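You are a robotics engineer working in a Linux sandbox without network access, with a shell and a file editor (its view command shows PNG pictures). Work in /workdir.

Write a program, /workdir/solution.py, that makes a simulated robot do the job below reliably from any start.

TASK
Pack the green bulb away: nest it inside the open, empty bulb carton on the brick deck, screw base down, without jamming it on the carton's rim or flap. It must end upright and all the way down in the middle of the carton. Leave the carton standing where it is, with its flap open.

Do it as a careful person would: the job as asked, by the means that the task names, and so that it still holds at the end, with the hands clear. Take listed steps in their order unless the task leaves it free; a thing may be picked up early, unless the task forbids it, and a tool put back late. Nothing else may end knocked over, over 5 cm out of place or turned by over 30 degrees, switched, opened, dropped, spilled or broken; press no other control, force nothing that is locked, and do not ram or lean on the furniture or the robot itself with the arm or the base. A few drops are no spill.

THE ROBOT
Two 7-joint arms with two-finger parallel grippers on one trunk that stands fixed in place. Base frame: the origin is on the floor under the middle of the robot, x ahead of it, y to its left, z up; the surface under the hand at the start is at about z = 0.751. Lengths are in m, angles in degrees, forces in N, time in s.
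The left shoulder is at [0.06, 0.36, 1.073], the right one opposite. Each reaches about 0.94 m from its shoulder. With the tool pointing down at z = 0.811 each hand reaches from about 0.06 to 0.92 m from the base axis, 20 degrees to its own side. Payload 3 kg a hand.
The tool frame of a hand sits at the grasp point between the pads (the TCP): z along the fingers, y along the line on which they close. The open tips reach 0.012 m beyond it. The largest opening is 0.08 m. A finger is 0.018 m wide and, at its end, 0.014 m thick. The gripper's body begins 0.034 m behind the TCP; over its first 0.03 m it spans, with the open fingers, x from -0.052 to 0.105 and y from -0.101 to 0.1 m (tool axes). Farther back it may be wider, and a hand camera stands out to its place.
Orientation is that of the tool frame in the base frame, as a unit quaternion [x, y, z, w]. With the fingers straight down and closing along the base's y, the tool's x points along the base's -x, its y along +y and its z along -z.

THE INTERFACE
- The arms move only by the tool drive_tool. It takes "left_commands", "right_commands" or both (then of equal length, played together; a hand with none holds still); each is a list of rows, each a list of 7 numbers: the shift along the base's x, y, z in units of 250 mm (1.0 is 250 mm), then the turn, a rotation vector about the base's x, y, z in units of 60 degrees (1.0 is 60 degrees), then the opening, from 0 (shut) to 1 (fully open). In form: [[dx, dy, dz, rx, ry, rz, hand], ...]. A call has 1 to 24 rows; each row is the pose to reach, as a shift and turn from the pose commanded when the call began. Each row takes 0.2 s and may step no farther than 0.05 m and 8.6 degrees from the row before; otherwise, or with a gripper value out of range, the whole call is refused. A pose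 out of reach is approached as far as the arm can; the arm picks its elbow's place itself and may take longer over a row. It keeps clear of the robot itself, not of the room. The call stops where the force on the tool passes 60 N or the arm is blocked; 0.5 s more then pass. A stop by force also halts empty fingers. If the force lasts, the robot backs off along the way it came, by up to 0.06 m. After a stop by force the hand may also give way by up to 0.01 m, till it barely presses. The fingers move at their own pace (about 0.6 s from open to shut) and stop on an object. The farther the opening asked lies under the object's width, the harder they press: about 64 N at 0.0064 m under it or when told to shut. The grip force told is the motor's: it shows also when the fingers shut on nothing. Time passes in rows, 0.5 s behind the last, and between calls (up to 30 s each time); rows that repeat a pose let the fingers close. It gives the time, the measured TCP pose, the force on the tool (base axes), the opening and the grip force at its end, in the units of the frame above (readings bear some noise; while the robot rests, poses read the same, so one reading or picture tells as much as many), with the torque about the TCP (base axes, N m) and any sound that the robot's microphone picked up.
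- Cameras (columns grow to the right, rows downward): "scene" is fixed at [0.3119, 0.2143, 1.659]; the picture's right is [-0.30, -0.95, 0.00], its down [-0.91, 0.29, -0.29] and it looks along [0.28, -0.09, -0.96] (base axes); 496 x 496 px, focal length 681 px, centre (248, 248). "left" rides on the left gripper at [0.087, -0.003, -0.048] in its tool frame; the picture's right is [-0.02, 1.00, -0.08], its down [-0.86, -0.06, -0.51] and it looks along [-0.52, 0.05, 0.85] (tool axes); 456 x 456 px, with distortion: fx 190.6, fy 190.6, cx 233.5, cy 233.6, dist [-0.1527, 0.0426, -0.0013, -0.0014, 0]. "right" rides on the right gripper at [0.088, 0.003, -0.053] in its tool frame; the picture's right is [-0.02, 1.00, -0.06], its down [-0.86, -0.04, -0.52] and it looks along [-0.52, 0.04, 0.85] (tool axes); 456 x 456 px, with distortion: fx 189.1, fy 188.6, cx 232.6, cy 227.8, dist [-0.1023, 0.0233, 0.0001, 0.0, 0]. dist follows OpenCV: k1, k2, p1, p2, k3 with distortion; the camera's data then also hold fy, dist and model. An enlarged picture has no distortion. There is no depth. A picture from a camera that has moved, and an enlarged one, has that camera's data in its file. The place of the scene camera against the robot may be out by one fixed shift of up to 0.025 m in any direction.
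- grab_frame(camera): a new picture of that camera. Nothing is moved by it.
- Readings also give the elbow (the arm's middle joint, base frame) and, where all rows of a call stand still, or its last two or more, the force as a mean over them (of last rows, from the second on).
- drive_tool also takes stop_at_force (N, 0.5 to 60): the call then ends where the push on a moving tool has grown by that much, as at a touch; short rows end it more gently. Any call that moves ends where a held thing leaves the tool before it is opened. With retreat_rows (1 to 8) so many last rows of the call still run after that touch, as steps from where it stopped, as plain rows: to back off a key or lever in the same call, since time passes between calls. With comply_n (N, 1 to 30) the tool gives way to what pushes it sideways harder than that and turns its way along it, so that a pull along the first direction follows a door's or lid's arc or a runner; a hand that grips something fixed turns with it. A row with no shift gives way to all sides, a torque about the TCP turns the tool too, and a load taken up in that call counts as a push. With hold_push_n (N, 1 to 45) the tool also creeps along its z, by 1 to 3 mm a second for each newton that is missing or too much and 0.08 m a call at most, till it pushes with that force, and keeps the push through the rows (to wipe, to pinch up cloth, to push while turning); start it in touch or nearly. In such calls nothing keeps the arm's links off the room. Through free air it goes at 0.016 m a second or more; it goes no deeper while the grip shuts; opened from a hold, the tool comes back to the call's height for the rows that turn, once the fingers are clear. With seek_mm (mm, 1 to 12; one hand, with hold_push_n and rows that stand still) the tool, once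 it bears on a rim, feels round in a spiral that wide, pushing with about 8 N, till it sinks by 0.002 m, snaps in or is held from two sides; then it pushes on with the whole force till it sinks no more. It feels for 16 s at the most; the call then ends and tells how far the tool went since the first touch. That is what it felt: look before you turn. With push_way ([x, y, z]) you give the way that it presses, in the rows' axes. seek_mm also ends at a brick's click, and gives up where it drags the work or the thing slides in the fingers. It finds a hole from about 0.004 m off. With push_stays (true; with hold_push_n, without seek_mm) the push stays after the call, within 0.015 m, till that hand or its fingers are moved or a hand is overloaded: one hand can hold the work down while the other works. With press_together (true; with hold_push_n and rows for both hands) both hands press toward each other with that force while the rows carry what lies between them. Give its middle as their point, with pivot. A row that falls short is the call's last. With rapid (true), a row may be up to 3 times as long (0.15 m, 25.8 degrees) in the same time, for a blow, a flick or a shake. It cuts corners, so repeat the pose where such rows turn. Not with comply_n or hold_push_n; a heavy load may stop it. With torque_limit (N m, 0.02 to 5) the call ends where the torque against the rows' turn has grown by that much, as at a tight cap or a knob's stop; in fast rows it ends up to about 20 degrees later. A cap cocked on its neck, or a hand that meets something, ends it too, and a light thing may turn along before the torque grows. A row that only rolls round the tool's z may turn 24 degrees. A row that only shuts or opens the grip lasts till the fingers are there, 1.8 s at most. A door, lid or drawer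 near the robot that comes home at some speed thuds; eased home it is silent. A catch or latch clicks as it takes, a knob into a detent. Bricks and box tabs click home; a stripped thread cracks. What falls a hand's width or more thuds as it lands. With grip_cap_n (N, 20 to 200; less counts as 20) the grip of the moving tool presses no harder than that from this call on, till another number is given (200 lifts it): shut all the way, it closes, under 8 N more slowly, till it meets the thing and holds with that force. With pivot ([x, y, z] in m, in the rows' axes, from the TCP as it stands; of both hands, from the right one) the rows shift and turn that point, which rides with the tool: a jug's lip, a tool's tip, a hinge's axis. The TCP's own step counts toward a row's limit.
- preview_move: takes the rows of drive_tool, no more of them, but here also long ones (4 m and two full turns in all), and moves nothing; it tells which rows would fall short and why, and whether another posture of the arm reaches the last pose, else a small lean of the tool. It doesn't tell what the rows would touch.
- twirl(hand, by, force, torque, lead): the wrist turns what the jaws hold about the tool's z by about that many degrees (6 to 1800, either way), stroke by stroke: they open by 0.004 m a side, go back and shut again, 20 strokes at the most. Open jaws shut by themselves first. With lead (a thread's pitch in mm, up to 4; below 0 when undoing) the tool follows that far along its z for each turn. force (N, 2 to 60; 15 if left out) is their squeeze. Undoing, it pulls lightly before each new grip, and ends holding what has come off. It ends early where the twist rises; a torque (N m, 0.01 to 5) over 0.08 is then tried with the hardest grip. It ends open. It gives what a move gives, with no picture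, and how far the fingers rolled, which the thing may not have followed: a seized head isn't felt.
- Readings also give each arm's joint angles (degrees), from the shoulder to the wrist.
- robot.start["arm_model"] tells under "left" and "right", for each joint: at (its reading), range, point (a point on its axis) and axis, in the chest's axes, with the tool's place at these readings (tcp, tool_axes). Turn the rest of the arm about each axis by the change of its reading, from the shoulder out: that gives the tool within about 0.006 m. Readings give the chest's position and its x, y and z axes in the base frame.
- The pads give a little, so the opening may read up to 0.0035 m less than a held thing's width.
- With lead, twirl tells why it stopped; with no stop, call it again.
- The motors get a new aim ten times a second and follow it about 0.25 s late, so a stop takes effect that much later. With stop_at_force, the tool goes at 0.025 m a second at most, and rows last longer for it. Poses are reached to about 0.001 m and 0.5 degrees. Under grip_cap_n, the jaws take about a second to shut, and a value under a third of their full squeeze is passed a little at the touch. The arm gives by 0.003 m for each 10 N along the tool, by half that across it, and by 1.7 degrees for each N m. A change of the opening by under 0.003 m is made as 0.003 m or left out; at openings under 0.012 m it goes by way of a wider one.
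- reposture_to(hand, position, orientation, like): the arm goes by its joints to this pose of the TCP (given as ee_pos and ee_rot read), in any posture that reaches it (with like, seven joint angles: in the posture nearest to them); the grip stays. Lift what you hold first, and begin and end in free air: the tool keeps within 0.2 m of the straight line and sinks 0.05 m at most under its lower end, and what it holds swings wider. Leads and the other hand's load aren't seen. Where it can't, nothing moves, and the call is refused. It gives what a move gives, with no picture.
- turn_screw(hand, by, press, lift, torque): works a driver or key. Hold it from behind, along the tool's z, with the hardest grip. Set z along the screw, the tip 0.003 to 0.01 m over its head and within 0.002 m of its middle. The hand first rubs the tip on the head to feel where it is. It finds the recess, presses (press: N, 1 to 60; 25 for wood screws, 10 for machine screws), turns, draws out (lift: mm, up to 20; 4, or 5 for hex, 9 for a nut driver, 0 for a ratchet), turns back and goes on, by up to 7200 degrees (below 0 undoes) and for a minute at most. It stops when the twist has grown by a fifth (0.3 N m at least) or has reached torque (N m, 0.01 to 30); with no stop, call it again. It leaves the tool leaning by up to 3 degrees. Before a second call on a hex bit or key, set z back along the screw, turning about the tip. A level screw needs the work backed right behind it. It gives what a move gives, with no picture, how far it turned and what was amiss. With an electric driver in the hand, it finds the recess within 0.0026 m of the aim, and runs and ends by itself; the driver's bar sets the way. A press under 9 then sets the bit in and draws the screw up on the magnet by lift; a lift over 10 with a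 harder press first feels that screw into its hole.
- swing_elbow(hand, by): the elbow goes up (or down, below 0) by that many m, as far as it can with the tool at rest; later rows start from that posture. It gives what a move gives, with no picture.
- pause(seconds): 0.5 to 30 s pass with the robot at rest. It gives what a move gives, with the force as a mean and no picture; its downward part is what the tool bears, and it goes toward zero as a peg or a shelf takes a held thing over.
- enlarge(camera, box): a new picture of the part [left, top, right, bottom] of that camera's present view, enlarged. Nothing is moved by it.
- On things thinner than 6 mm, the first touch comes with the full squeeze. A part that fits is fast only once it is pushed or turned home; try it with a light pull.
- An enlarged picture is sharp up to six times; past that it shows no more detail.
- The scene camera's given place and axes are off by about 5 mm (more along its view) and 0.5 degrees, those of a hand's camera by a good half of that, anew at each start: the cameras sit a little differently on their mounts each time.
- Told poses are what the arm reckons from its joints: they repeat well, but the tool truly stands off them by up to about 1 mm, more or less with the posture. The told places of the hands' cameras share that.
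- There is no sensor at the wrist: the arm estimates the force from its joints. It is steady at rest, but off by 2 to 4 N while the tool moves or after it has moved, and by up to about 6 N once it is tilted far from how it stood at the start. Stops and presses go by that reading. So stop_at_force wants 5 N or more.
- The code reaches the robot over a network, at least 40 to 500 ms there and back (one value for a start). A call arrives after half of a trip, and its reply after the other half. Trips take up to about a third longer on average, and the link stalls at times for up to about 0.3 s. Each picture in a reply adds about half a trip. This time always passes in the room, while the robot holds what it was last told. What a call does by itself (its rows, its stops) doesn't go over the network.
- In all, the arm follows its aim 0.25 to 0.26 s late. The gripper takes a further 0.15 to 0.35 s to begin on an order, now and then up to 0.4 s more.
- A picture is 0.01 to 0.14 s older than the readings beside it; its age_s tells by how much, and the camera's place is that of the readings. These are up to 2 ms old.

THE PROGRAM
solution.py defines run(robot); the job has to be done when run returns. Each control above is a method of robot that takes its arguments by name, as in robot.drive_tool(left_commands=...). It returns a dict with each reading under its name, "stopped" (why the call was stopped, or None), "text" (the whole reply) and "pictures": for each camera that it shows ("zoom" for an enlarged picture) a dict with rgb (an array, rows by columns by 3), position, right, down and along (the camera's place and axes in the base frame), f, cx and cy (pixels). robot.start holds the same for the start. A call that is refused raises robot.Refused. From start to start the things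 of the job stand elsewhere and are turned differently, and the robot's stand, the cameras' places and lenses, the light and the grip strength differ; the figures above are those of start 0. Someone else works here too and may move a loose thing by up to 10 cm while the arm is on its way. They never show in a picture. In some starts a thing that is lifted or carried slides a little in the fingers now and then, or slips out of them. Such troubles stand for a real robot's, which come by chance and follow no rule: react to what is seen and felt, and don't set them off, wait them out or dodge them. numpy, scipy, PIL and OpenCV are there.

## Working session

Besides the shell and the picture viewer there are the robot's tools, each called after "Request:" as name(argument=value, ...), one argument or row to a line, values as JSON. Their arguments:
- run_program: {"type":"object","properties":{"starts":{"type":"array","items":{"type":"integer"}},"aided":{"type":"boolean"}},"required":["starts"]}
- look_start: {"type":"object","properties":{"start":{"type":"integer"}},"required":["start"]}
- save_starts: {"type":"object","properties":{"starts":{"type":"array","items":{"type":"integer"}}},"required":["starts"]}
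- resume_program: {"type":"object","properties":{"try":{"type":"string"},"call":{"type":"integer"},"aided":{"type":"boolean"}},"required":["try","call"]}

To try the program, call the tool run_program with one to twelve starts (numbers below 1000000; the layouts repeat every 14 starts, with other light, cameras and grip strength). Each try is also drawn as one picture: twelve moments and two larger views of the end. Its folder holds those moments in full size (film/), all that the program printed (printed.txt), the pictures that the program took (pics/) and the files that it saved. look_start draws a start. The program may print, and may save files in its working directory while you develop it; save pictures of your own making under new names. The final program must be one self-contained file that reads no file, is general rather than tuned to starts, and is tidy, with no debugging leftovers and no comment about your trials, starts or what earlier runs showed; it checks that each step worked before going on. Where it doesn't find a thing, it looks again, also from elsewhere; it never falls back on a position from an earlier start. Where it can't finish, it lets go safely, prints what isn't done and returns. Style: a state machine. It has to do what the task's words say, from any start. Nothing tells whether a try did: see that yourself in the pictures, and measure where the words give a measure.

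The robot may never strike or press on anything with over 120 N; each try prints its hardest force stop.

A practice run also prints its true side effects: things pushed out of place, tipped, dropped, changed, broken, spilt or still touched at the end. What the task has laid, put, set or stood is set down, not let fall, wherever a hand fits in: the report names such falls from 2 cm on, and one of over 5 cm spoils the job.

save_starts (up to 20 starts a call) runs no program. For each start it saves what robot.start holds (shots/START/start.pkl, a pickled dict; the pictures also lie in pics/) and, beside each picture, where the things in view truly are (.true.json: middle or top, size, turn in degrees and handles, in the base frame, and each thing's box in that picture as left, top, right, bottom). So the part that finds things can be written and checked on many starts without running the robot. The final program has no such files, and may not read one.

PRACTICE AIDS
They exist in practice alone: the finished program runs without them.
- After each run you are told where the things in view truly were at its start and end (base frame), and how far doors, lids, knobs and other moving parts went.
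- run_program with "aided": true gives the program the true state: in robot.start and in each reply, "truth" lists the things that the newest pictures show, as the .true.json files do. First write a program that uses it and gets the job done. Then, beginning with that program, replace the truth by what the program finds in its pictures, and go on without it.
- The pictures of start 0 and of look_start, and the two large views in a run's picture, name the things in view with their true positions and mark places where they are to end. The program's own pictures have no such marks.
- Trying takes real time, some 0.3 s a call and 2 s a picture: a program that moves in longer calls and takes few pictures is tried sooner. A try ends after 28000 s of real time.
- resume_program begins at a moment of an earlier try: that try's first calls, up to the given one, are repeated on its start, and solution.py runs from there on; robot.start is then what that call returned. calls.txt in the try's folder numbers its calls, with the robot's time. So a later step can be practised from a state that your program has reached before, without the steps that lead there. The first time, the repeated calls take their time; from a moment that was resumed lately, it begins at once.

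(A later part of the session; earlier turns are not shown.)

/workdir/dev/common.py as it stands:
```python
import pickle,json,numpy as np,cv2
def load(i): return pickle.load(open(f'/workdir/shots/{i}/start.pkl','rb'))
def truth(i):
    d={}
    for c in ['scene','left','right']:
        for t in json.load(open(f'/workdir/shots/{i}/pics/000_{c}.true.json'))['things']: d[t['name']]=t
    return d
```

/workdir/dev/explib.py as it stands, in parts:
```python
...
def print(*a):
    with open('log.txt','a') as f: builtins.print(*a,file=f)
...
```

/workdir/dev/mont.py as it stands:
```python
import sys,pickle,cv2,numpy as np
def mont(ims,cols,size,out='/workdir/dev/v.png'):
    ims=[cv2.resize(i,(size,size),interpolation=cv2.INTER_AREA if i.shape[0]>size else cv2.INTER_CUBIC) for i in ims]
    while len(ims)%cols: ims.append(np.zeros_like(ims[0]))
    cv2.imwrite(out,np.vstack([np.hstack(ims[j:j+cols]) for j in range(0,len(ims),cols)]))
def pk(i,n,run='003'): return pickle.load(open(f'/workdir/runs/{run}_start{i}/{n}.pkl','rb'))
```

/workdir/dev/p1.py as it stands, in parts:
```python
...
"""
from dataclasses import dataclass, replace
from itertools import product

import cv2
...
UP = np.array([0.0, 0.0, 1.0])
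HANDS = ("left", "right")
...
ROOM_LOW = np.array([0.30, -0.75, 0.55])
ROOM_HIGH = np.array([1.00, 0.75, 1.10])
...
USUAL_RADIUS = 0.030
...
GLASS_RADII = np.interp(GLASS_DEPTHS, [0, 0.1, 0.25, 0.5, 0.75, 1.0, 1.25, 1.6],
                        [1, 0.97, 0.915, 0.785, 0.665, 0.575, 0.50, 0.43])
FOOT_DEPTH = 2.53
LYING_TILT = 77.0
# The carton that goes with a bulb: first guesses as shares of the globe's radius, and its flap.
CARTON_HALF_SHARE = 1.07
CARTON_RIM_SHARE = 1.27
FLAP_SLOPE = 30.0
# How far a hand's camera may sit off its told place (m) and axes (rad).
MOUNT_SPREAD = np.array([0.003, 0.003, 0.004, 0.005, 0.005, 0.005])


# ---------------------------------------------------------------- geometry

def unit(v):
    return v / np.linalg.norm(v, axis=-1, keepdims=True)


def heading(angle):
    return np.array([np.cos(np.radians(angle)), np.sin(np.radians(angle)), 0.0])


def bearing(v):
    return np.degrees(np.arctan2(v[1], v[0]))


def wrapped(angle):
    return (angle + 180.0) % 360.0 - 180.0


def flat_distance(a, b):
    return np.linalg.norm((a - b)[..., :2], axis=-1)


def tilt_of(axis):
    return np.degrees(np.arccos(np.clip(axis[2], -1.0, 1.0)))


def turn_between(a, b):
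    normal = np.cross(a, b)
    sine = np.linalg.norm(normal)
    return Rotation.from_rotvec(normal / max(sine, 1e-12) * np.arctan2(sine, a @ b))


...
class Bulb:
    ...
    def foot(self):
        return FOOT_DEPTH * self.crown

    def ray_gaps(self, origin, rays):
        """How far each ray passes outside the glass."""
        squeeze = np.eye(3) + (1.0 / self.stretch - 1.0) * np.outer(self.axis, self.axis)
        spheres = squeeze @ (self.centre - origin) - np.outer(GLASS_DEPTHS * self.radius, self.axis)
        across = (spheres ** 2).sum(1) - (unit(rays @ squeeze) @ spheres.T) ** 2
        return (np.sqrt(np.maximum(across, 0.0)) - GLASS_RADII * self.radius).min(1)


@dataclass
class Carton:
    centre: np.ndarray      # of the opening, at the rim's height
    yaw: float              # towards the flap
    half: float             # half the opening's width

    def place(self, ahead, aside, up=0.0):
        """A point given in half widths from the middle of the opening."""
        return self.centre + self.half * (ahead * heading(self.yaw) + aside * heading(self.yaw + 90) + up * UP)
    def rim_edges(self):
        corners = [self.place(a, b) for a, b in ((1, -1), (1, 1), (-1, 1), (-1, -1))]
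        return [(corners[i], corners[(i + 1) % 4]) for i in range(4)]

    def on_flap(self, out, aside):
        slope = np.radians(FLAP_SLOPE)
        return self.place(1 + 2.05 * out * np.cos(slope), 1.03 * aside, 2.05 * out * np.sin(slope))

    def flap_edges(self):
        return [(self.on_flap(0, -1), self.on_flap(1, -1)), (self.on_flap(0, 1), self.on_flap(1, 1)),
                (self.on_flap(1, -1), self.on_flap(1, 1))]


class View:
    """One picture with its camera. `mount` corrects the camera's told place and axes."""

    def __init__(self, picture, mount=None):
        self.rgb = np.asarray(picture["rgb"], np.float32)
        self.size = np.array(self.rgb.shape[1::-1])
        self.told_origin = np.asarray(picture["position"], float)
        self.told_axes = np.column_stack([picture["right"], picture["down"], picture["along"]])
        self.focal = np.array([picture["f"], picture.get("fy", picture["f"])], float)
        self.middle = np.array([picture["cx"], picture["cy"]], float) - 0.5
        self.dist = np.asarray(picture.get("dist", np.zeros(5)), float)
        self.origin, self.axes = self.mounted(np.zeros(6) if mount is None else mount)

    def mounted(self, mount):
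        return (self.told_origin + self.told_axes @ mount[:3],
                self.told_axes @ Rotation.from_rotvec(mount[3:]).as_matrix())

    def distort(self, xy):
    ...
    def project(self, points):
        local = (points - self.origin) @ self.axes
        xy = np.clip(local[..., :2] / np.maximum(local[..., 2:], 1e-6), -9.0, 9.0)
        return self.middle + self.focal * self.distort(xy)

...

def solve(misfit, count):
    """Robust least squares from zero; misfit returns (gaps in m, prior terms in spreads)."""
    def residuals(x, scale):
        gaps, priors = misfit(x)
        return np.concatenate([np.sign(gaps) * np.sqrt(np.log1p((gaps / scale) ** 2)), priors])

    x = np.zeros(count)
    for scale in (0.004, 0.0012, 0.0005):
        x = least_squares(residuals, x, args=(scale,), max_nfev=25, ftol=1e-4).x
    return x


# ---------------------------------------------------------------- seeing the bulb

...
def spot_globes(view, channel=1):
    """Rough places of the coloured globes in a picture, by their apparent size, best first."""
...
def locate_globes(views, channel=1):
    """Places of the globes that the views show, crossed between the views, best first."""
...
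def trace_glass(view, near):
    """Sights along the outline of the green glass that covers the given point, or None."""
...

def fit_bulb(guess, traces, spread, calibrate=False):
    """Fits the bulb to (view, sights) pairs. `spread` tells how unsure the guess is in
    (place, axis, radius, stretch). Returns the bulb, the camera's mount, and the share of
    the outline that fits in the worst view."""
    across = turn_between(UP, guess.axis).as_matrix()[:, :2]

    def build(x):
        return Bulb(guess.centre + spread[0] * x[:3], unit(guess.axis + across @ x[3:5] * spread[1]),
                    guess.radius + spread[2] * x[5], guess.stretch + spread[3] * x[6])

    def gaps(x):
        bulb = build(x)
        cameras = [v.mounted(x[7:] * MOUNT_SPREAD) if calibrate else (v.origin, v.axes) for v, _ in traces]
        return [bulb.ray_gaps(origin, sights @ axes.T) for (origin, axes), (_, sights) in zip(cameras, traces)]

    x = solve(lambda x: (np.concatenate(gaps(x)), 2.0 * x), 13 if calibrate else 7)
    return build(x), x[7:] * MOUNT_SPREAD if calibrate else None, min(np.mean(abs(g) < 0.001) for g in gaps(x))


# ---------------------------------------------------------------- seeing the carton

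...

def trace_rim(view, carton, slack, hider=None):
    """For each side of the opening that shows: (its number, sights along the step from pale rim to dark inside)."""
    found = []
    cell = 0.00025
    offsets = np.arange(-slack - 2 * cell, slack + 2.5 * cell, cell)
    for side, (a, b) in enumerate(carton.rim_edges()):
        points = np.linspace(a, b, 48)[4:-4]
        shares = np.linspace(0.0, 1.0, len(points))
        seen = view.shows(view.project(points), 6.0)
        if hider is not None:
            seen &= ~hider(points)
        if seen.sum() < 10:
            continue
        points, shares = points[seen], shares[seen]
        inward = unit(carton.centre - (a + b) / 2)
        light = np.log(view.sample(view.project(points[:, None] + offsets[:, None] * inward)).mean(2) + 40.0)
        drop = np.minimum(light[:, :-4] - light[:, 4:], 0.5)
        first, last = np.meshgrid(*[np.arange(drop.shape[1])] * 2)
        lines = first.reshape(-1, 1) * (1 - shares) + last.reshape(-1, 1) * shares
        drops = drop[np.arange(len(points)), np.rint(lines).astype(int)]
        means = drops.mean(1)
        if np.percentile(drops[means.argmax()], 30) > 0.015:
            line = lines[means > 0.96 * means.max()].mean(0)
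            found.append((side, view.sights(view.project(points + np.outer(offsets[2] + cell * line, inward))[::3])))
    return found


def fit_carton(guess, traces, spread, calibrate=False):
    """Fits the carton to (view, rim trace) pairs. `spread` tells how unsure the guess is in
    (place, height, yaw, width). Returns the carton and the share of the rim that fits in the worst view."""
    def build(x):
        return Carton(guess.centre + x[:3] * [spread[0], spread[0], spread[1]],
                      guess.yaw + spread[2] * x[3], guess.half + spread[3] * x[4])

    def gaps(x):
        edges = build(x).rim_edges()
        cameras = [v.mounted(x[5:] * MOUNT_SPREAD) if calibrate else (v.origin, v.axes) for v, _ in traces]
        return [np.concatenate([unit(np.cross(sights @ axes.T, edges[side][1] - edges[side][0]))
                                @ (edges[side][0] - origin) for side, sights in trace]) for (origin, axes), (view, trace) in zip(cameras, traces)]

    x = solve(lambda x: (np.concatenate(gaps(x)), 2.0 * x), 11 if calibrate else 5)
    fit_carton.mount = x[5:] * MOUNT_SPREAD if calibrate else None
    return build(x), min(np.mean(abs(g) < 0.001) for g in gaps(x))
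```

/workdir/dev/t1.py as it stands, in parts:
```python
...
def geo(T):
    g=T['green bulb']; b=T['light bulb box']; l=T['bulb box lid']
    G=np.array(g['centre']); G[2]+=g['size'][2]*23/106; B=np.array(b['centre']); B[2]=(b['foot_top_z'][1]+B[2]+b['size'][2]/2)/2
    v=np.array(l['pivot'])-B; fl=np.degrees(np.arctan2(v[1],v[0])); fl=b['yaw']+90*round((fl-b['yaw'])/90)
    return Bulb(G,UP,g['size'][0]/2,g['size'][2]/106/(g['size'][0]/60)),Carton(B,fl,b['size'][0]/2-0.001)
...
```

```bash
cd /workdir; cat dev/t2.py; echo -------; cat dev/t3.py
```

```text
from t1 import *
rng=np.random.default_rng(0)
for i in range(1,13):
    g,c=geo(pk(i,'box0')[1]); t=time.time()
    V=[View(pk(i,f'bulb{k}')[0]) for k in range(3)]
    g0=Bulb(g.centre+rng.normal(0,0.006,3),UP,0.03)
    tr=[(v,trace_glass(v,g0.centre)) for v in V]
    b0,_,q0=fit_bulb(g0,tr,(0.03,0,0.003,0.05))
    b,m,q=fit_bulb(g0,tr,(0.03,0,0.003,0.05),True); t=time.time()-t
    V=[View(pk(i,f'box{k}')[0],m) for k in range(3)]
    c0=Carton(c.centre+rng.normal(0,0.001,3),c.yaw+1.5,b.radius*1.07)
    tc=[(v,trace_rim(v,c0,0.004)) for v in V]
    k,qk=fit_carton(c0,tc,(0.02,0.01,10,0.003))
    k2,qk2=fit_carton(c0,tc,(0.02,0.01,10,0.003),True)
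    print(i,'raw',(b0.centre-g.centre)*1e3,'cal',(b.centre-g.centre)*1e3,'r%.1f st%.2f q%.2f'%((b.radius-g.radius)*1e3,b.stretch-g.stretch,q),'| box',(k.centre-c.centre)*1e3,'y%.1f h%.1f q%.2f'%(k.yaw-c.yaw,(k.half-c.half)*1e3,qk),[len(x[1]) for x in tc],'own',(k2.centre-c.centre)*1e3,'%.2f'%qk2,'dm',(fit_carton.mount-m)*1e3,'%.3f %.3f %.1fs'%(k.half/b.radius,(k.centre-b.centre)[2]/b.crown,t))
-------
from t1 import *
rng=np.random.default_rng(0); ims=[]
for i in range(1,13):
    g,c=geo(pk(i,'box0')[1])
    V=[View(pk(i,f'bulb{k}')[0]) for k in range(3)]
    g0=Bulb(g.centre,UP,0.03)
    b,m,q=fit_bulb(g0,[(v,trace_glass(v,g0.centre)) for v in V],(0.03,0,0.003,0.05),True)
    V=[View(pk(i,f'box{k}')[0],m) for k in range(3)]
    k,qk=fit_carton(c,[(v,trace_rim(v,c,0.004)) for v in V],(0.02,0.01,10,0.003))
    o=[]
    for n in ('bulb3','bulb4','held1','held2','held3','held4','end'):
        p,T,_=pk(i,n); gt,ct=geo(T); v=View(p,m); gs=replace(b,centre=gt.centre+(b.centre-g.centre)); s=trace_glass(v,gs.centre)
        f,_,q=fit_bulb(gs,[(v,s)],(0.003,0.1 if n in('held1','held2','bulb4') else 0,0,0))
        e=(f.centre-gs.centre)*1e3
        txt='%s %.1f/%+.1f q%.2f'%(n[-2:],np.hypot(*e[:2]),e[2],q)+(' t%.0f/%d'%(tilt_of(f.axis),T['green bulb']['tilt']) if n in('held1','held2','bulb4') else '')
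        im=p['rgb'][:,:,::-1].copy()
        for u in v.project(v.origin+s@v.axes.T): cv2.circle(im,(int(u[0]+.5),int(u[1]+.5)),1,(0,255,255),-1)
        if n[0] in 'he':
            tr=trace_rim(v,k,0.006,(lambda P: (f.ray_gaps(v.origin,P-v.origin)<0.004)) if n[0]=='h' else None)
            k2,q2=fit_carton(k,[(v,tr)],(0.01,0.0002,5,0)); e=(k2.centre-k.centre-(ct.centre-c.centre))*1e3
            txt+=' c%.1f q%.1f n%d'%(np.hypot(*e[:2]),q2,len(tr))
            for _,s in tr:
                for u in v.project(v.origin+s@v.axes.T): cv2.circle(im,(int(u[0]+.5),int(u[1]+.5)),1,(0,0,255),-1)
        o.append(txt)
        if i in (1,3,9,11) and n[0]!='b': ims.append(im)
    print(i,' | '.join(o))
    o=[]
    for n in ('box0_w','box1_w','box2_w','held1_w','end_w','survey_left','survey_right'):
        f=spot_cartons(View(pk(i,n)[0],m if n[0]!='s' else None),b.centre[2]+1.29*b.crown,b.radius*1.07,c.centre-0.2,c.centre+0.2)
        good=[(s,flat_distance(k.centre,c.centre)*1e3) for s,k in f if flat_distance(k.centre,c.centre)<0.015 and abs(wrapped(k.yaw-c.yaw))<15]; bad=[s for s,k in f if s not in [a for a,_ in good]]
        o.append('%.2f(%.0f)/%.2f'%(*max(good+[(0,0)]),max(bad+[0])))
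    print('      ',*o)
mont(ims,5,380)
```

```bash
cd /workdir; cat dev/t1.py; cat runs/004_start13/log.txt | cut -c1-330 | head -40; cat runs/004_start13/calls.txt | cut -c1-200 | head -30; python3 -c "
import json
for t in json.load(open('shots/0/pics/000_scene.true.json'))['things']: print(t)
"
```

```text
from p1 import *
from mont import *
from common import load,truth
import time
np.set_printoptions(suppress=True,precision=1,linewidth=200)
def geo(T):
    g=T['green bulb']; b=T['light bulb box']; l=T['bulb box lid']
    G=np.array(g['centre']); G[2]+=g['size'][2]*23/106; B=np.array(b['centre']); B[2]=(b['foot_top_z'][1]+B[2]+b['size'][2]/2)/2
    v=np.array(l['pivot'])-B; fl=np.degrees(np.arctan2(v[1],v[0])); fl=b['yaw']+90*round((fl-b['yaw'])/90)
    return Bulb(G,UP,g['size'][0]/2,g['size'][2]/106/(g['size'][0]/60)),Carton(B,fl,b['size'][0]/2-0.001)
if __name__=='__main__':
  sets=[(f's{i}',[load(i)['pictures'][c] for c in ('left','right','scene')],truth(i)) for i in range(20)]+[(f'v{i}',[pk(i,'survey_'+c)[0] for c in ('left','right','scene')],pk(i,'survey_scene')[1]) for i in range(1,13)]
  for n,pics,T in sets:
    g,c=geo(T); V=[View(p) for p in pics]; P=locate_globes(V); Rd=locate_globes(V,0); t=time.time()
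    rt=np.array(T['red bulb']['centre'])+[0,0,0.023]
    o=[]
    for v in V:
        f=spot_cartons(v,P[0][2]+0.038,0.0325,ROOM_LOW,ROOM_HIGH)
        good=[s for s,k in f if flat_distance(k.centre,c.centre)<0.03 and abs(wrapped(k.yaw-c.yaw))<15]; bad=[s for s,k in f if flat_distance(k.centre,c.centre)>0.09]; near=[s for s,k in f if s not in good+bad]
        o.append('%.2f/%.2f/%.2f'%(max(good+[0]),max(near+[0]),max(bad+[0])))
    print(n,len(P),(P[0]-g.centre)*1000,'red',len(Rd),(Rd[0]-rt)*1000 if Rd else None,*o,'%.1fs'%(time.time()-t))
4.1 [0.4209, 0.5494, 1.0638] 0.0801 0.0 [] G [0.666, -0.336, 0.756] rel [-245.7 -885.4  307.3] 0 77.0 B [0.714, -0.099] -111.0 R [0.629, -0.482, 0.756]
6.2 [0.6661, -0.3359, 0.9777] 0.0801 0.0 [] G [0.666, -0.336, 0.756] rel [  0.1   0.3 221.7] 0 77.0 B [0.714, -0.099] -111.0 R [0.629, -0.482, 0.756]
7.6 [0.6657, -0.3363, 0.9188] 0.0801 0.0 [] G [0.666, -0.336, 0.756] rel [  0.4   0.3 162.8] 0 77.0 B [0.714, -0.099] -111.0 R [0.629, -0.482, 0.756]
9.0 [0.6657, -0.3361, 0.8772] 0.0801 0.0 [] G [0.666, -0.336, 0.756] rel [ -0.8  -0.2 121.2] 0 77.0 B [0.714, -0.099] -111.0 R [0.629, -0.482, 0.756]
10.3 [0.6661, -0.3356, 0.8332] 0.0801 0.1 [] G [0.666, -0.336, 0.756] rel [ 0.3 -0.5 77.2] 0 77.0 B [0.714, -0.099] -111.0 R [0.629, -0.482, 0.756]
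11.5 [0.6661, -0.3359, 0.8332] 0.0801 0.1 [] G [0.666, -0.336, 0.756] rel [-0.7  0.1 77.2] 0 77.0 B [0.714, -0.099] -111.0 R [0.629, -0.482, 0.756]
13.5 [0.6669, -0.3365, 0.7856] 0.0801 0.1 [] G [0.666, -0.336, 0.756] rel [ 1.1  0.2 29.6] 0 77.0 B [0.714, -0.099] -111.0 R [0.629, -0.482, 0.756]
16.4 [0.6668, -0.3365, 0.7858] 0.0533 27.3 [] G [0.666, -0.336, 0.756] rel [ 1.1  0.2 29.8] 0 77.0 B [0.714, -0.099] -111.0 R [0.629, -0.482, 0.756]
18.0 [0.6653, -0.3358, 0.8077] 0.0533 28.4 [] G [0.664, -0.336, 0.778] rel [ 1.3 -0.6 29.7] 0 78.0 B [0.714, -0.099] -111.0 R [0.629, -0.482, 0.756]
19.6 [0.6655, -0.3362, 0.8778] 0.0533 27.2 [] G [0.665, -0.336, 0.848] rel [ 0.4  0.1 29.8] 1 77.0 B [0.714, -0.099] -111.0 R [0.629, -0.482, 0.756]
21.4 [0.6667, -0.336, 0.9542] 0.0533 28.0 [] G [0.666, -0.336, 0.925] rel [ 0.7 -0.1 29.2] 0 78.0 B [0.714, -0.099] -111.0 R [0.629, -0.482, 0.756]
24.4 [0.7136, -0.099, 0.9536] 0.0533 27.9 [] G [0.713, -0.099, 0.924] rel [ 0.7 -0.3 29.6] 0 74.0 B [0.714, -0.099] -111.0 R [0.629, -0.482, 0.756]
26.0 [0.714, -0.0983, 0.9102] 0.0533 28.1 [] G [0.713, -0.098, 0.88] rel [ 1.1 -0.2 30.2] 0 73.0 B [0.714, -0.099] -111.0 R [0.629, -0.482, 0.756]
28.0 [0.7143, -0.0996, 0.8634] 0.0533 28.1 [] G [0.713, -0.099, 0.834] rel [ 1.2  0.1 29.4] 1 73.0 B [0.714, -0.099] -111.0 R [0.629, -0.482, 0.756]
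30.5 [0.7139, -0.0994, 0.8273] 0.0533 28.0 [] G [0.713, -0.099, 0.798] rel [ 1.   0.2 29.3] 0 73.0 B [0.714, -0.099] -111.0 R [0.629, -0.482, 0.756]
32.7 [0.7139, -0.0992, 0.8275] 0.0593 0.0 [] G [0.714, -0.097, 0.758] rel [ 0.8  2.1 69.5] 0 73.0 B [0.715, -0.099] -111.0 R [0.629, -0.482, 0.756]
34.0 [0.7137, -0.0987, 0.8945] 0.0593 0.0 [] G [0.714, -0.097, 0.758] rel [  0.6   1.6 136.5] 0 73.0 B [0.715, -0.099] -111.0 R [0.629, -0.482, 0.756]
1 4.1 s drive_tool
2 6.2 s drive_tool
3 7.6 s drive_tool
4 9.0 s drive_tool
5 10.3 s drive_tool
6 11.5 s drive_tool
7 13.5 s drive_tool
8 16.4 s drive_tool
9 18.0 s drive_tool
10 19.6 s drive_tool
11 21.4 s drive_tool
12 24.4 s drive_tool
13 26.0 s drive_tool
14 28.0 s drive_tool
15 30.5 s drive_tool
16 32.7 s drive_tool
17 34.0 s drive_tool
{'name': 'green bulb', 'centre': [0.585, 0.119, 0.804], 'size': [0.064, 0.064, 0.105], 'yaw': 22.0, 'tilt': 0, 'foot_top_z': [0.751, 0.856], 'box': [236, 195, 286, 245]}
{'name': 'light bulb box', 'centre': [0.59, 0.258, 0.808], 'size': [0.07, 0.07, 0.113], 'yaw': -77.0, 'tilt': 0, 'foot_top_z': [0.751, 0.864], 'box': [113, 202, 197, 297]}
{'name': 'bulb box lid', 'centre': [0.655, 0.273, 0.882], 'handles': [[0.686, 0.28, 0.901]], 'moves': 'turns', 'axis': [-0.23, 0.97, 0.0], 'pivot': [0.624, 0.266, 0.864], 'now': 150.0, 'shut_open': [0.0, 150.0], 'box': [84, 151, 163, 229]}
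{'name': 'red bulb', 'centre': [0.635, -0.163, 0.804], 'size': [0.064, 0.064, 0.105], 'yaw': -97.0, 'tilt': 0, 'foot_top_z': [0.751, 0.856], 'box': [431, 144, 466, 157]}
```

View /workdir/start0/pics/000_scene.png

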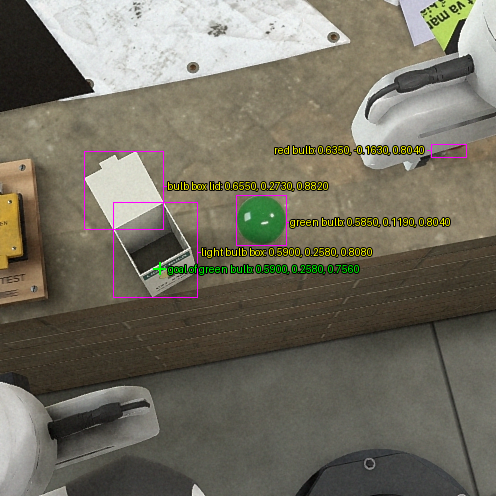

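```bash
cd /workdir/dev; python3 -c "
from common import *
from t1 import geo
from p1 import *
s=load(0); print([k for k in s])
np.set_printoptions(precision=3,suppress=True)
for i in range(20):
    s=load(i); T=truth(i); g,c=geo(T); r=np.array(T['red bulb']['centre'])
    tips=np.array([c.on_flap(1,a) for a in np.linspace(-1,1,9)])
    print(i,s['chest position'],g.centre,c.centre,round(c.yaw),r[:2],'d %.3f flap %.3f red %.3f redbox %.3f'%(flat_distance(g.centre,c.centre),flat_distance(tips,g.centre).min(),flat_distance(r,g.centre),flat_distance(r,c.centre)))
from mont import *
mont([load(i)['pictures'][c]['rgb'][:,:,::-1] for i,c in ((0,'left'),(1,'scene'),(2,'scene'),(3,'scene'),(4,'scene'),(5,'scene'))],3,456)
"
```

```text
['stopped', 'text', 't', 'left_ee_pos', 'left_ee_rot', 'left_contact_force', 'left_ft_torque', 'left_gripper_width', 'left_finger_force', 'left_joint angles', 'left_elbow', 'right_ee_pos', 'right_ee_rot', 'right_contact_force', 'right_ft_torque', 'right_gripper_width', 'right_finger_force', 'right_joint angles', 'right_elbow', 'chest position', 'chest axes', 'pictures', 'arm_model']
0 [-0.0001, -0.0001, 1.0729] [0.585 0.119 0.827] [0.59  0.258 0.864] 13 [ 0.635 -0.163] d 0.139 flap 0.164 red 0.286 redbox 0.423
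1 [-0.0002, 0.0001, 1.073] [ 0.743 -0.281  0.85 ] [0.643 0.127 0.888] -101 [ 0.717 -0.383] d 0.420 flap 0.320 red 0.105 redbox 0.515
2 [0.0001, 0.0001, 1.073] [0.628 0.079 0.845] [0.7   0.253 0.883] 71 [ 0.677 -0.206] d 0.188 flap 0.280 red 0.289 redbox 0.460
3 [0.0001, -0.0001, 1.0729] [ 0.719 -0.047  0.919] [0.767 0.165 0.961] -16 [ 0.652 -0.204] d 0.217 flap 0.200 red 0.171 redbox 0.387
4 [-0.0001, 0.0, 1.073] [ 0.58  -0.178  0.792] [0.741 0.151 0.828] -16 [ 0.639 -0.39 ] d 0.366 flap 0.361 red 0.220 redbox 0.551
5 [0.0, -0.0001, 1.073] [ 0.571 -0.112  0.819] [ 0.682 -0.039  0.856] -73 [ 0.699 -0.269] d 0.133 flap 0.108 red 0.203 redbox 0.231
6 [0.0002, -0.0, 1.073] [0.557 0.126 0.834] [ 0.632 -0.136  0.871] -172 [ 0.549 -0.301] d 0.273 flap 0.242 red 0.427 redbox 0.185
7 [0.0001, 0.0002, 1.073] [ 0.563 -0.247  0.713] [0.787 0.139 0.745] 143 [ 0.601 -0.397] d 0.446 flap 0.434 red 0.155 redbox 0.567
8 [0.0, 0.0001, 1.0731] [ 0.685 -0.034  0.861] [0.668 0.064 0.9  ] -1 [ 0.623 -0.184] d 0.099 flap 0.093 red 0.162 redbox 0.252
9 [0.0001, 0.0002, 1.073] [0.662 0.017 0.749] [ 0.638 -0.188  0.783] 29 [ 0.665 -0.382] d 0.206 flap 0.143 red 0.399 redbox 0.196
10 [-0.0001, 0.0, 1.0729] [ 0.612 -0.02   0.823] [ 0.733 -0.054  0.86 ] 94 [ 0.715 -0.323] d 0.126 flap 0.096 red 0.320 redbox 0.270
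11 [0.0001, 0.0001, 1.0732] [0.678 0.1   0.778] [0.728 0.205 0.813] 17 [ 0.659 -0.093] d 0.116 flap 0.172 red 0.194 redbox 0.306
12 [-0.0, 0.0001, 1.0729] [ 0.773 -0.175  0.832] [0.655 0.064 0.87 ] 31 [ 0.675 -0.36 ] d 0.267 flap 0.258 red 0.209 redbox 0.424
13 [-0.0001, 0.0001, 1.0729] [ 0.666 -0.336  0.777] [ 0.714 -0.099  0.813] -21 [ 0.629 -0.482] d 0.242 flap 0.212 red 0.151 redbox 0.392
14 [0.0001, -0.0001, 1.0729] [0.585 0.119 0.827] [0.59  0.258 0.864] 13 [ 0.635 -0.163] d 0.139 flap 0.164 red 0.286 redbox 0.423
15 [-0.0002, -0.0002, 1.0731] [ 0.743 -0.281  0.85 ] [0.643 0.127 0.888] -101 [ 0.717 -0.383] d 0.420 flap 0.320 red 0.105 redbox 0.515
16 [0.0001, 0.0001, 1.073] [0.628 0.079 0.845] [0.7   0.253 0.883] 71 [ 0.677 -0.206] d 0.188 flap 0.280 red 0.289 redbox 0.460
17 [0.0001, -0.0, 1.073] [ 0.719 -0.047  0.919] [0.767 0.165 0.961] -16 [ 0.652 -0.204] d 0.217 flap 0.200 red 0.171 redbox 0.387
18 [-0.0, -0.0001, 1.0729] [ 0.58  -0.178  0.792] [0.741 0.151 0.828] -16 [ 0.639 -0.39 ] d 0.366 flap 0.361 red 0.220 redbox 0.551
19 [0.0001, 0.0001, 1.073] [ 0.571 -0.112  0.819] [ 0.682 -0.039  0.856] -73 [ 0.699 -0.269] d 0.133 flap 0.108 red 0.203 redbox 0.231
```

View /workdir/dev/v.png

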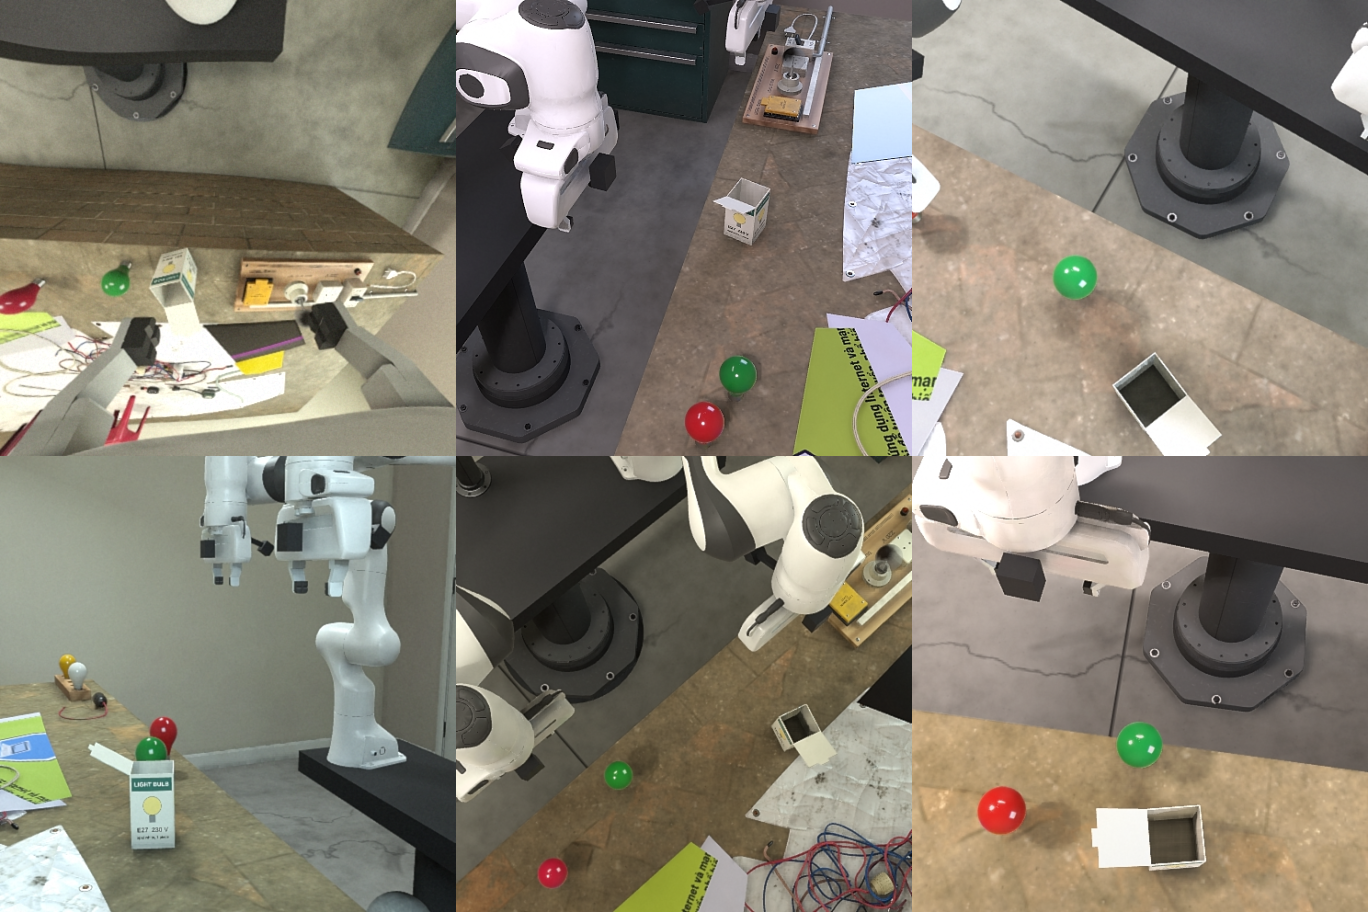

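```bash
cd /workdir/dev; cp p1.py p1_old.py; python3 - <<'EOF'
s=open('p1.py').read()
s=s.replace('''from dataclasses import dataclass, replace
from itertools import product
''','''from collections import Counter
from dataclasses import dataclass, replace
from enum import Enum, auto
from functools import cached_property
from itertools import product
''')
s=s.replace('''        self.origin, self.axes = self.mounted(np.zeros(6) if mount is None else mount)

    def mounted(self, mount):
        return (self.told_origin + self.told_axes @ mount[:3],
                self.told_axes @ Rotation.from_rotvec(mount[3:]).as_matrix())
''','''        self.origin, self.axes = self.told_origin, self.told_axes
        if mount is not None:
            self.remount(mount)

    def remount(self, mount):
        self.origin = self.told_origin + self.told_axes @ mount[:3]
        self.axes = self.told_axes @ Rotation.from_rotvec(mount[3:]).as_matrix()
''')
a=s.index('def solve('); b=s.index('# ---------------------------------------------------------------- seeing the bulb')
s=s[:a]+'''def agreement(shape, traces):
    """The share of the traced outline that lies on the shape, for each (view, trace) pair."""
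    return np.array([np.mean(abs(shape.misfit(view, trace)) < 0.001) for view, trace in traces])


def fit_shape(build, count, traces, calibrate):
    """Robustly fits build(x) to (view, trace) pairs, with x in spreads from the guess.
    With `calibrate` the camera's mount is fitted too. Returns the shape and the mount."""
    def residuals(x, scale):
        shape = build(x)
        for view, _ in traces if calibrate else ():
            view.remount(x[count:] * MOUNT_SPREAD)
        gaps = np.concatenate([shape.misfit(view, trace) for view, trace in traces])
        return np.concatenate([np.sign(gaps) * np.sqrt(np.log1p((gaps / scale) ** 2)), 2.0 * x])

    x = np.zeros(count + len(MOUNT_SPREAD) * calibrate)
    for scale in (0.004, 0.0012, 0.0005):
        x = least_squares(residuals, x, args=(scale,), max_nfev=25, ftol=1e-4).x
    return build(x), x[count:] * MOUNT_SPREAD if calibrate else None


'''+s[b:]
s=s.replace('''        return (np.sqrt(np.maximum(across, 0.0)) - GLASS_RADII * self.radius).min(1)
''','''        return (np.sqrt(np.maximum(across, 0.0)) - GLASS_RADII * self.radius).min(1)

    def misfit(self, view, sights):
        return self.ray_gaps(view.origin, sights @ view.axes.T)

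    def hides(self, origin, points):
        """Which of the points lie behind the bulb or close to its outline."""
        rays = unit(points - origin)
        base = self.centre - 0.85 * self.foot * self.axis - origin
        return (self.ray_gaps(origin, rays) < 0.004) | (np.linalg.norm(np.cross(rays, base), axis=1) < 0.6 * self.radius)
''')
s=s.replace('''        return FOOT_DEPTH * self.crown
''','''        return FOOT_DEPTH * self.crown

    @property
    def lying(self):
        return tilt_of(self.axis) > 45.0
''')
s=s.replace('''                (self.on_flap(1, -1), self.on_flap(1, 1))]
''','''                (self.on_flap(1, -1), self.on_flap(1, 1))]

    def top_points(self):
        """Points all over the opening and the flap with its tab."""
        steps = np.linspace(-1.05, 1.05, 7)
        return np.array([point for a, b in product(steps, steps)
                         for point in (self.place(a, b), self.on_flap(0.56 * (1 + a), b))])

    def misfit(self, view, trace):
        edges = self.rim_edges()
        return np.concatenate([unit(np.cross(sights @ view.axes.T, edges[side][1] - edges[side][0]))
                               @ (edges[side][0] - view.origin) for side, sights in trace])
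''')
a=s.index('def fit_bulb('); b=s.index('# ---------------------------------------------------------------- seeing the carton')
s=s[:a]+'''def fit_bulb(guess, traces, place, axis=0.0, size=0.0, calibrate=False):
    """Fits the bulb to glass traces; place, axis and size tell how unsure the guess is."""
    across = turn_between(UP, guess.axis).as_matrix()[:, :2]

    def build(x):
        return Bulb(guess.centre + place * x[:3], unit(guess.axis + axis * across @ x[3:5]),
                    guess.radius * (1.0 + size * x[5]), guess.stretch + 0.5 * size * x[6])

    return fit_shape(build, 7, traces, calibrate)


def likeliest_stance(bulb, traces):
    """The bulb standing, or lying with its crown in some direction: whichever the outlines bear out."""
    tilt = np.radians(LYING_TILT)
    axes = [UP] + [np.sin(tilt) * heading(angle) + np.cos(tilt) * UP for angle in range(0, 360, 4)]
    return max((replace(bulb, axis=axis) for axis in axes), key=lambda b: agreement(b, traces).sum())


'''+s[b:]
s=s.replace('''def trace_rim(view, carton, slack, hider=None):''','''def trace_rim(view, carton, slack, held=None):''')
s=s.replace('''        if hider is not None:
            seen &= ~hider(points)
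''','''        if held is not None:
            seen &= ~held.hides(view.origin, points)
''')
a=s.index('def fit_carton(')
s=s[:a]+'''def fit_carton(guess, traces, height=0.0, size=0.0, calibrate=False):
    """Fits the carton to rim traces; height and size tell how unsure the guess is in these."""
    def build(x):
        return Carton(guess.centre + x[:3] * [0.01, 0.01, height], guess.yaw + 5.0 * x[3],
                      guess.half * (1.0 + size * x[4]))

    return fit_shape(build, 5, traces, calibrate)
'''
s=s.replace('''CARTON_HALF_SHARE = 1.07
CARTON_RIM_SHARE = 1.27''','''CARTON_HALF_SHARE = 1.06
CARTON_RIM_SHARE = 1.28''')
s=s.replace('''MOUNT_SPREAD = np.array([0.003, 0.003, 0.004, 0.005, 0.005, 0.005])
''','''MOUNT_SPREAD = np.array([0.003, 0.003, 0.004, 0.005, 0.005, 0.005])

# The arms.
FINGERS_DOWN = Rotation.from_quat([0.0, 1.0, 0.0, 0.0])
SHOULDER = np.array([0.06, 0.36, 0.0])  # the left one, from the chest
WRIST_BEHIND, WRIST_ASIDE = 0.207, 0.088
LONGEST_STRETCH = 0.705                 # from shoulder to wrist
YAW_RANGE = 150.0
PARKING = np.array([0.42, 0.55, 0.0])   # of the left hand
FAST, STEADY, SLOW = 0.04, 0.02, 0.005  # steps per row
TURN_STEP = 7.0

# The gripper, in the tool frame.
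TIP_LENGTH, TIP_HALF_WIDTH = 0.012, 0.009
FULL_OPENING = 0.08
BODY_BOX = np.array([[-0.052, -0.101, -0.25], [0.105, 0.101, -0.034]])
NEAR_SIGHT = np.array([0.035, 0.0, 0.17])  # where a thing shows well, also past a held bulb
FAR_SIGHT = np.array([0.01, 0.0, 0.26])
GRIP_FORCE = 30.0
TOUCH_FORCE = 7.0

# The job.
SHALLOW_GRIP, DEEP_GRIP = 0.010, 0.003  # the globe's centre beyond the TCP
TIP_GAP = 0.002                         # between fingertips and rim when letting go
MOST_VISITS = 8                         # of any one state
''')
open('p1.py','w').write(s)
EOF
cat > p2.py <<'EOF'


# ---------------------------------------------------------------- moving

@dataclass(frozen=True)
class Pose:
    """A tool pose. Without yaw the camera is on the robot's side; pitch raises the camera."""
    place: np.ndarray
    yaw: float = 0.0
    pitch: float = 0.0
    roll: float = 0.0

    @staticmethod
    def from_turn(place, turn, near_yaw):
        yaw, pitch, roll = (turn * FINGERS_DOWN.inv()).as_euler("ZYX", degrees=True)
        return Pose(np.asarray(place, float), near_yaw + wrapped(yaw - near_yaw), pitch, roll)

    @cached_property
    def turn(self):
        return Rotation.from_euler("ZYX", self.angles, degrees=True) * FINGERS_DOWN

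    @property
    def angles(self):
        return np.array([self.yaw, self.pitch, self.roll])

    def to_base(self, points):
        return self.place + self.turn.apply(points)

    def to_tool(self, points):
        return self.turn.apply(points - self.place, inverse=True)

    def shifted(self, shift):
        return replace(self, place=self.place + shift)

    def backed(self, length):
        return replace(self, place=self.to_base([0.0, 0.0, -length]))

    def raised_to(self, height):
        return self.shifted(max(height - self.place[2], 0.0) * UP)

    def bringing(self, point, target):
        """The pose shifted so that a point of the tool frame comes onto the target."""
        return self.shifted(target - self.to_base(point))

    def towards(self, other, share):
        return Pose(self.place + share * (other.place - self.place), *self.angles + share * (other.angles - self.angles))

    def steps_to(self, other, step, turn_step):
        angle = np.degrees((other.turn * self.turn.inv()).magnitude())
        return max(np.linalg.norm(other.place - self.place) / step, angle / turn_step)


def clearance(pose, width, balls, deck):
    """The least gap from the gripper, opened that wide, to the deck and to rows of (x, y, z, radius)."""
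    aside = width / 2 + 0.016
    fingers = np.array([[-TIP_HALF_WIDTH, -aside, BODY_BOX[1, 2]], [TIP_HALF_WIDTH, aside, TIP_LENGTH]])
    centres = pose.to_tool(balls[:, :3])
    gaps = []
    for box in (BODY_BOX, fingers):
        outside = np.maximum(box[0] - centres, centres - box[1])
        distances = np.linalg.norm(np.maximum(outside, 0.0), axis=1) + np.minimum(outside.max(1), 0.0)
        gaps += [*(distances - balls[:, 3]), pose.to_base(list(product(*box.T)))[:, 2].min() - deck]
    return min(gaps)


class Arm:
    """One arm with its gripper and camera."""

    def __init__(self, robot, name):
        self.robot, self.name = robot, name
        self.mirror = np.array([1.0, 1.0 if name == "left" else -1.0, 1.0])
        self.shoulder = robot.start["chest position"] + SHOULDER * self.mirror
        self.reading = robot.start
        self.yaw = 0.0      # counted on through whole turns
        self.opening = 1.0
        self.mount = None   # of the camera, once it is calibrated
        self.lens = None    # the camera in the tool frame

    @property
    def pose(self):
        turn = Rotation.from_quat(self.reading[f"{self.name}_ee_rot"])
        return Pose.from_turn(self.reading[f"{self.name}_ee_pos"], turn, self.yaw)

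    @property
    def width(self):
        return self.reading[f"{self.name}_gripper_width"]

    def azimuth(self, place):
        return bearing(place - self.shoulder)

    def easiest_yaw(self, place):
        return self.azimuth(place) - 45.0 * self.mirror[1]

    def posed(self, place, yaw, pitch):
        """That pose, with the yaw counted the way round that the wrist can turn."""
        return Pose(place, self.easiest_yaw(place) + wrapped(yaw - self.easiest_yaw(place)), pitch)

    def stretch(self, pose):
        x, y, z = pose.to_tool(self.shoulder)
        return np.hypot(z + WRIST_BEHIND, np.hypot(x, y) - WRIST_ASIDE)

    def strain(self, pose):
        """Near 0 for an easy pose, near 1 at a limit of the arm, infinite past it."""
        twist = abs(pose.yaw - self.easiest_yaw(pose.place)) / YAW_RANGE
        spare = LONGEST_STRETCH - self.stretch(pose)
        return twist ** 6 + np.exp(-spare / 0.015) if twist <= 1.0 and spare >= 0.0 else np.inf

    def drawn_in(self, pose):
        """The pose, brought nearer to the shoulder if it is out of reach."""
        excess = max(self.stretch(pose) - LONGEST_STRETCH - 0.005, 0.0)
        return pose.shifted(-1.15 * excess * heading(self.azimuth(pose.place)))

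    def sighting(self, target, point, yaw, pitch):
        """A pose that has the target at that point of the tool frame, leaning back as the reach demands."""
        easiest = self.easiest_yaw(target)
        upright = Pose(target, easiest + np.clip(wrapped(yaw - easiest), 15 - YAW_RANGE, YAW_RANGE - 15), pitch)
        for lean in range(0, 44, 4):
            leaning = Rotation.from_rotvec(np.radians(lean) * heading(self.azimuth(target) - 90))
            pose = Pose.from_turn(target, leaning * upright.turn, upright.yaw).bringing(point, target)
            if self.stretch(pose) < LONGEST_STRETCH - 0.01:
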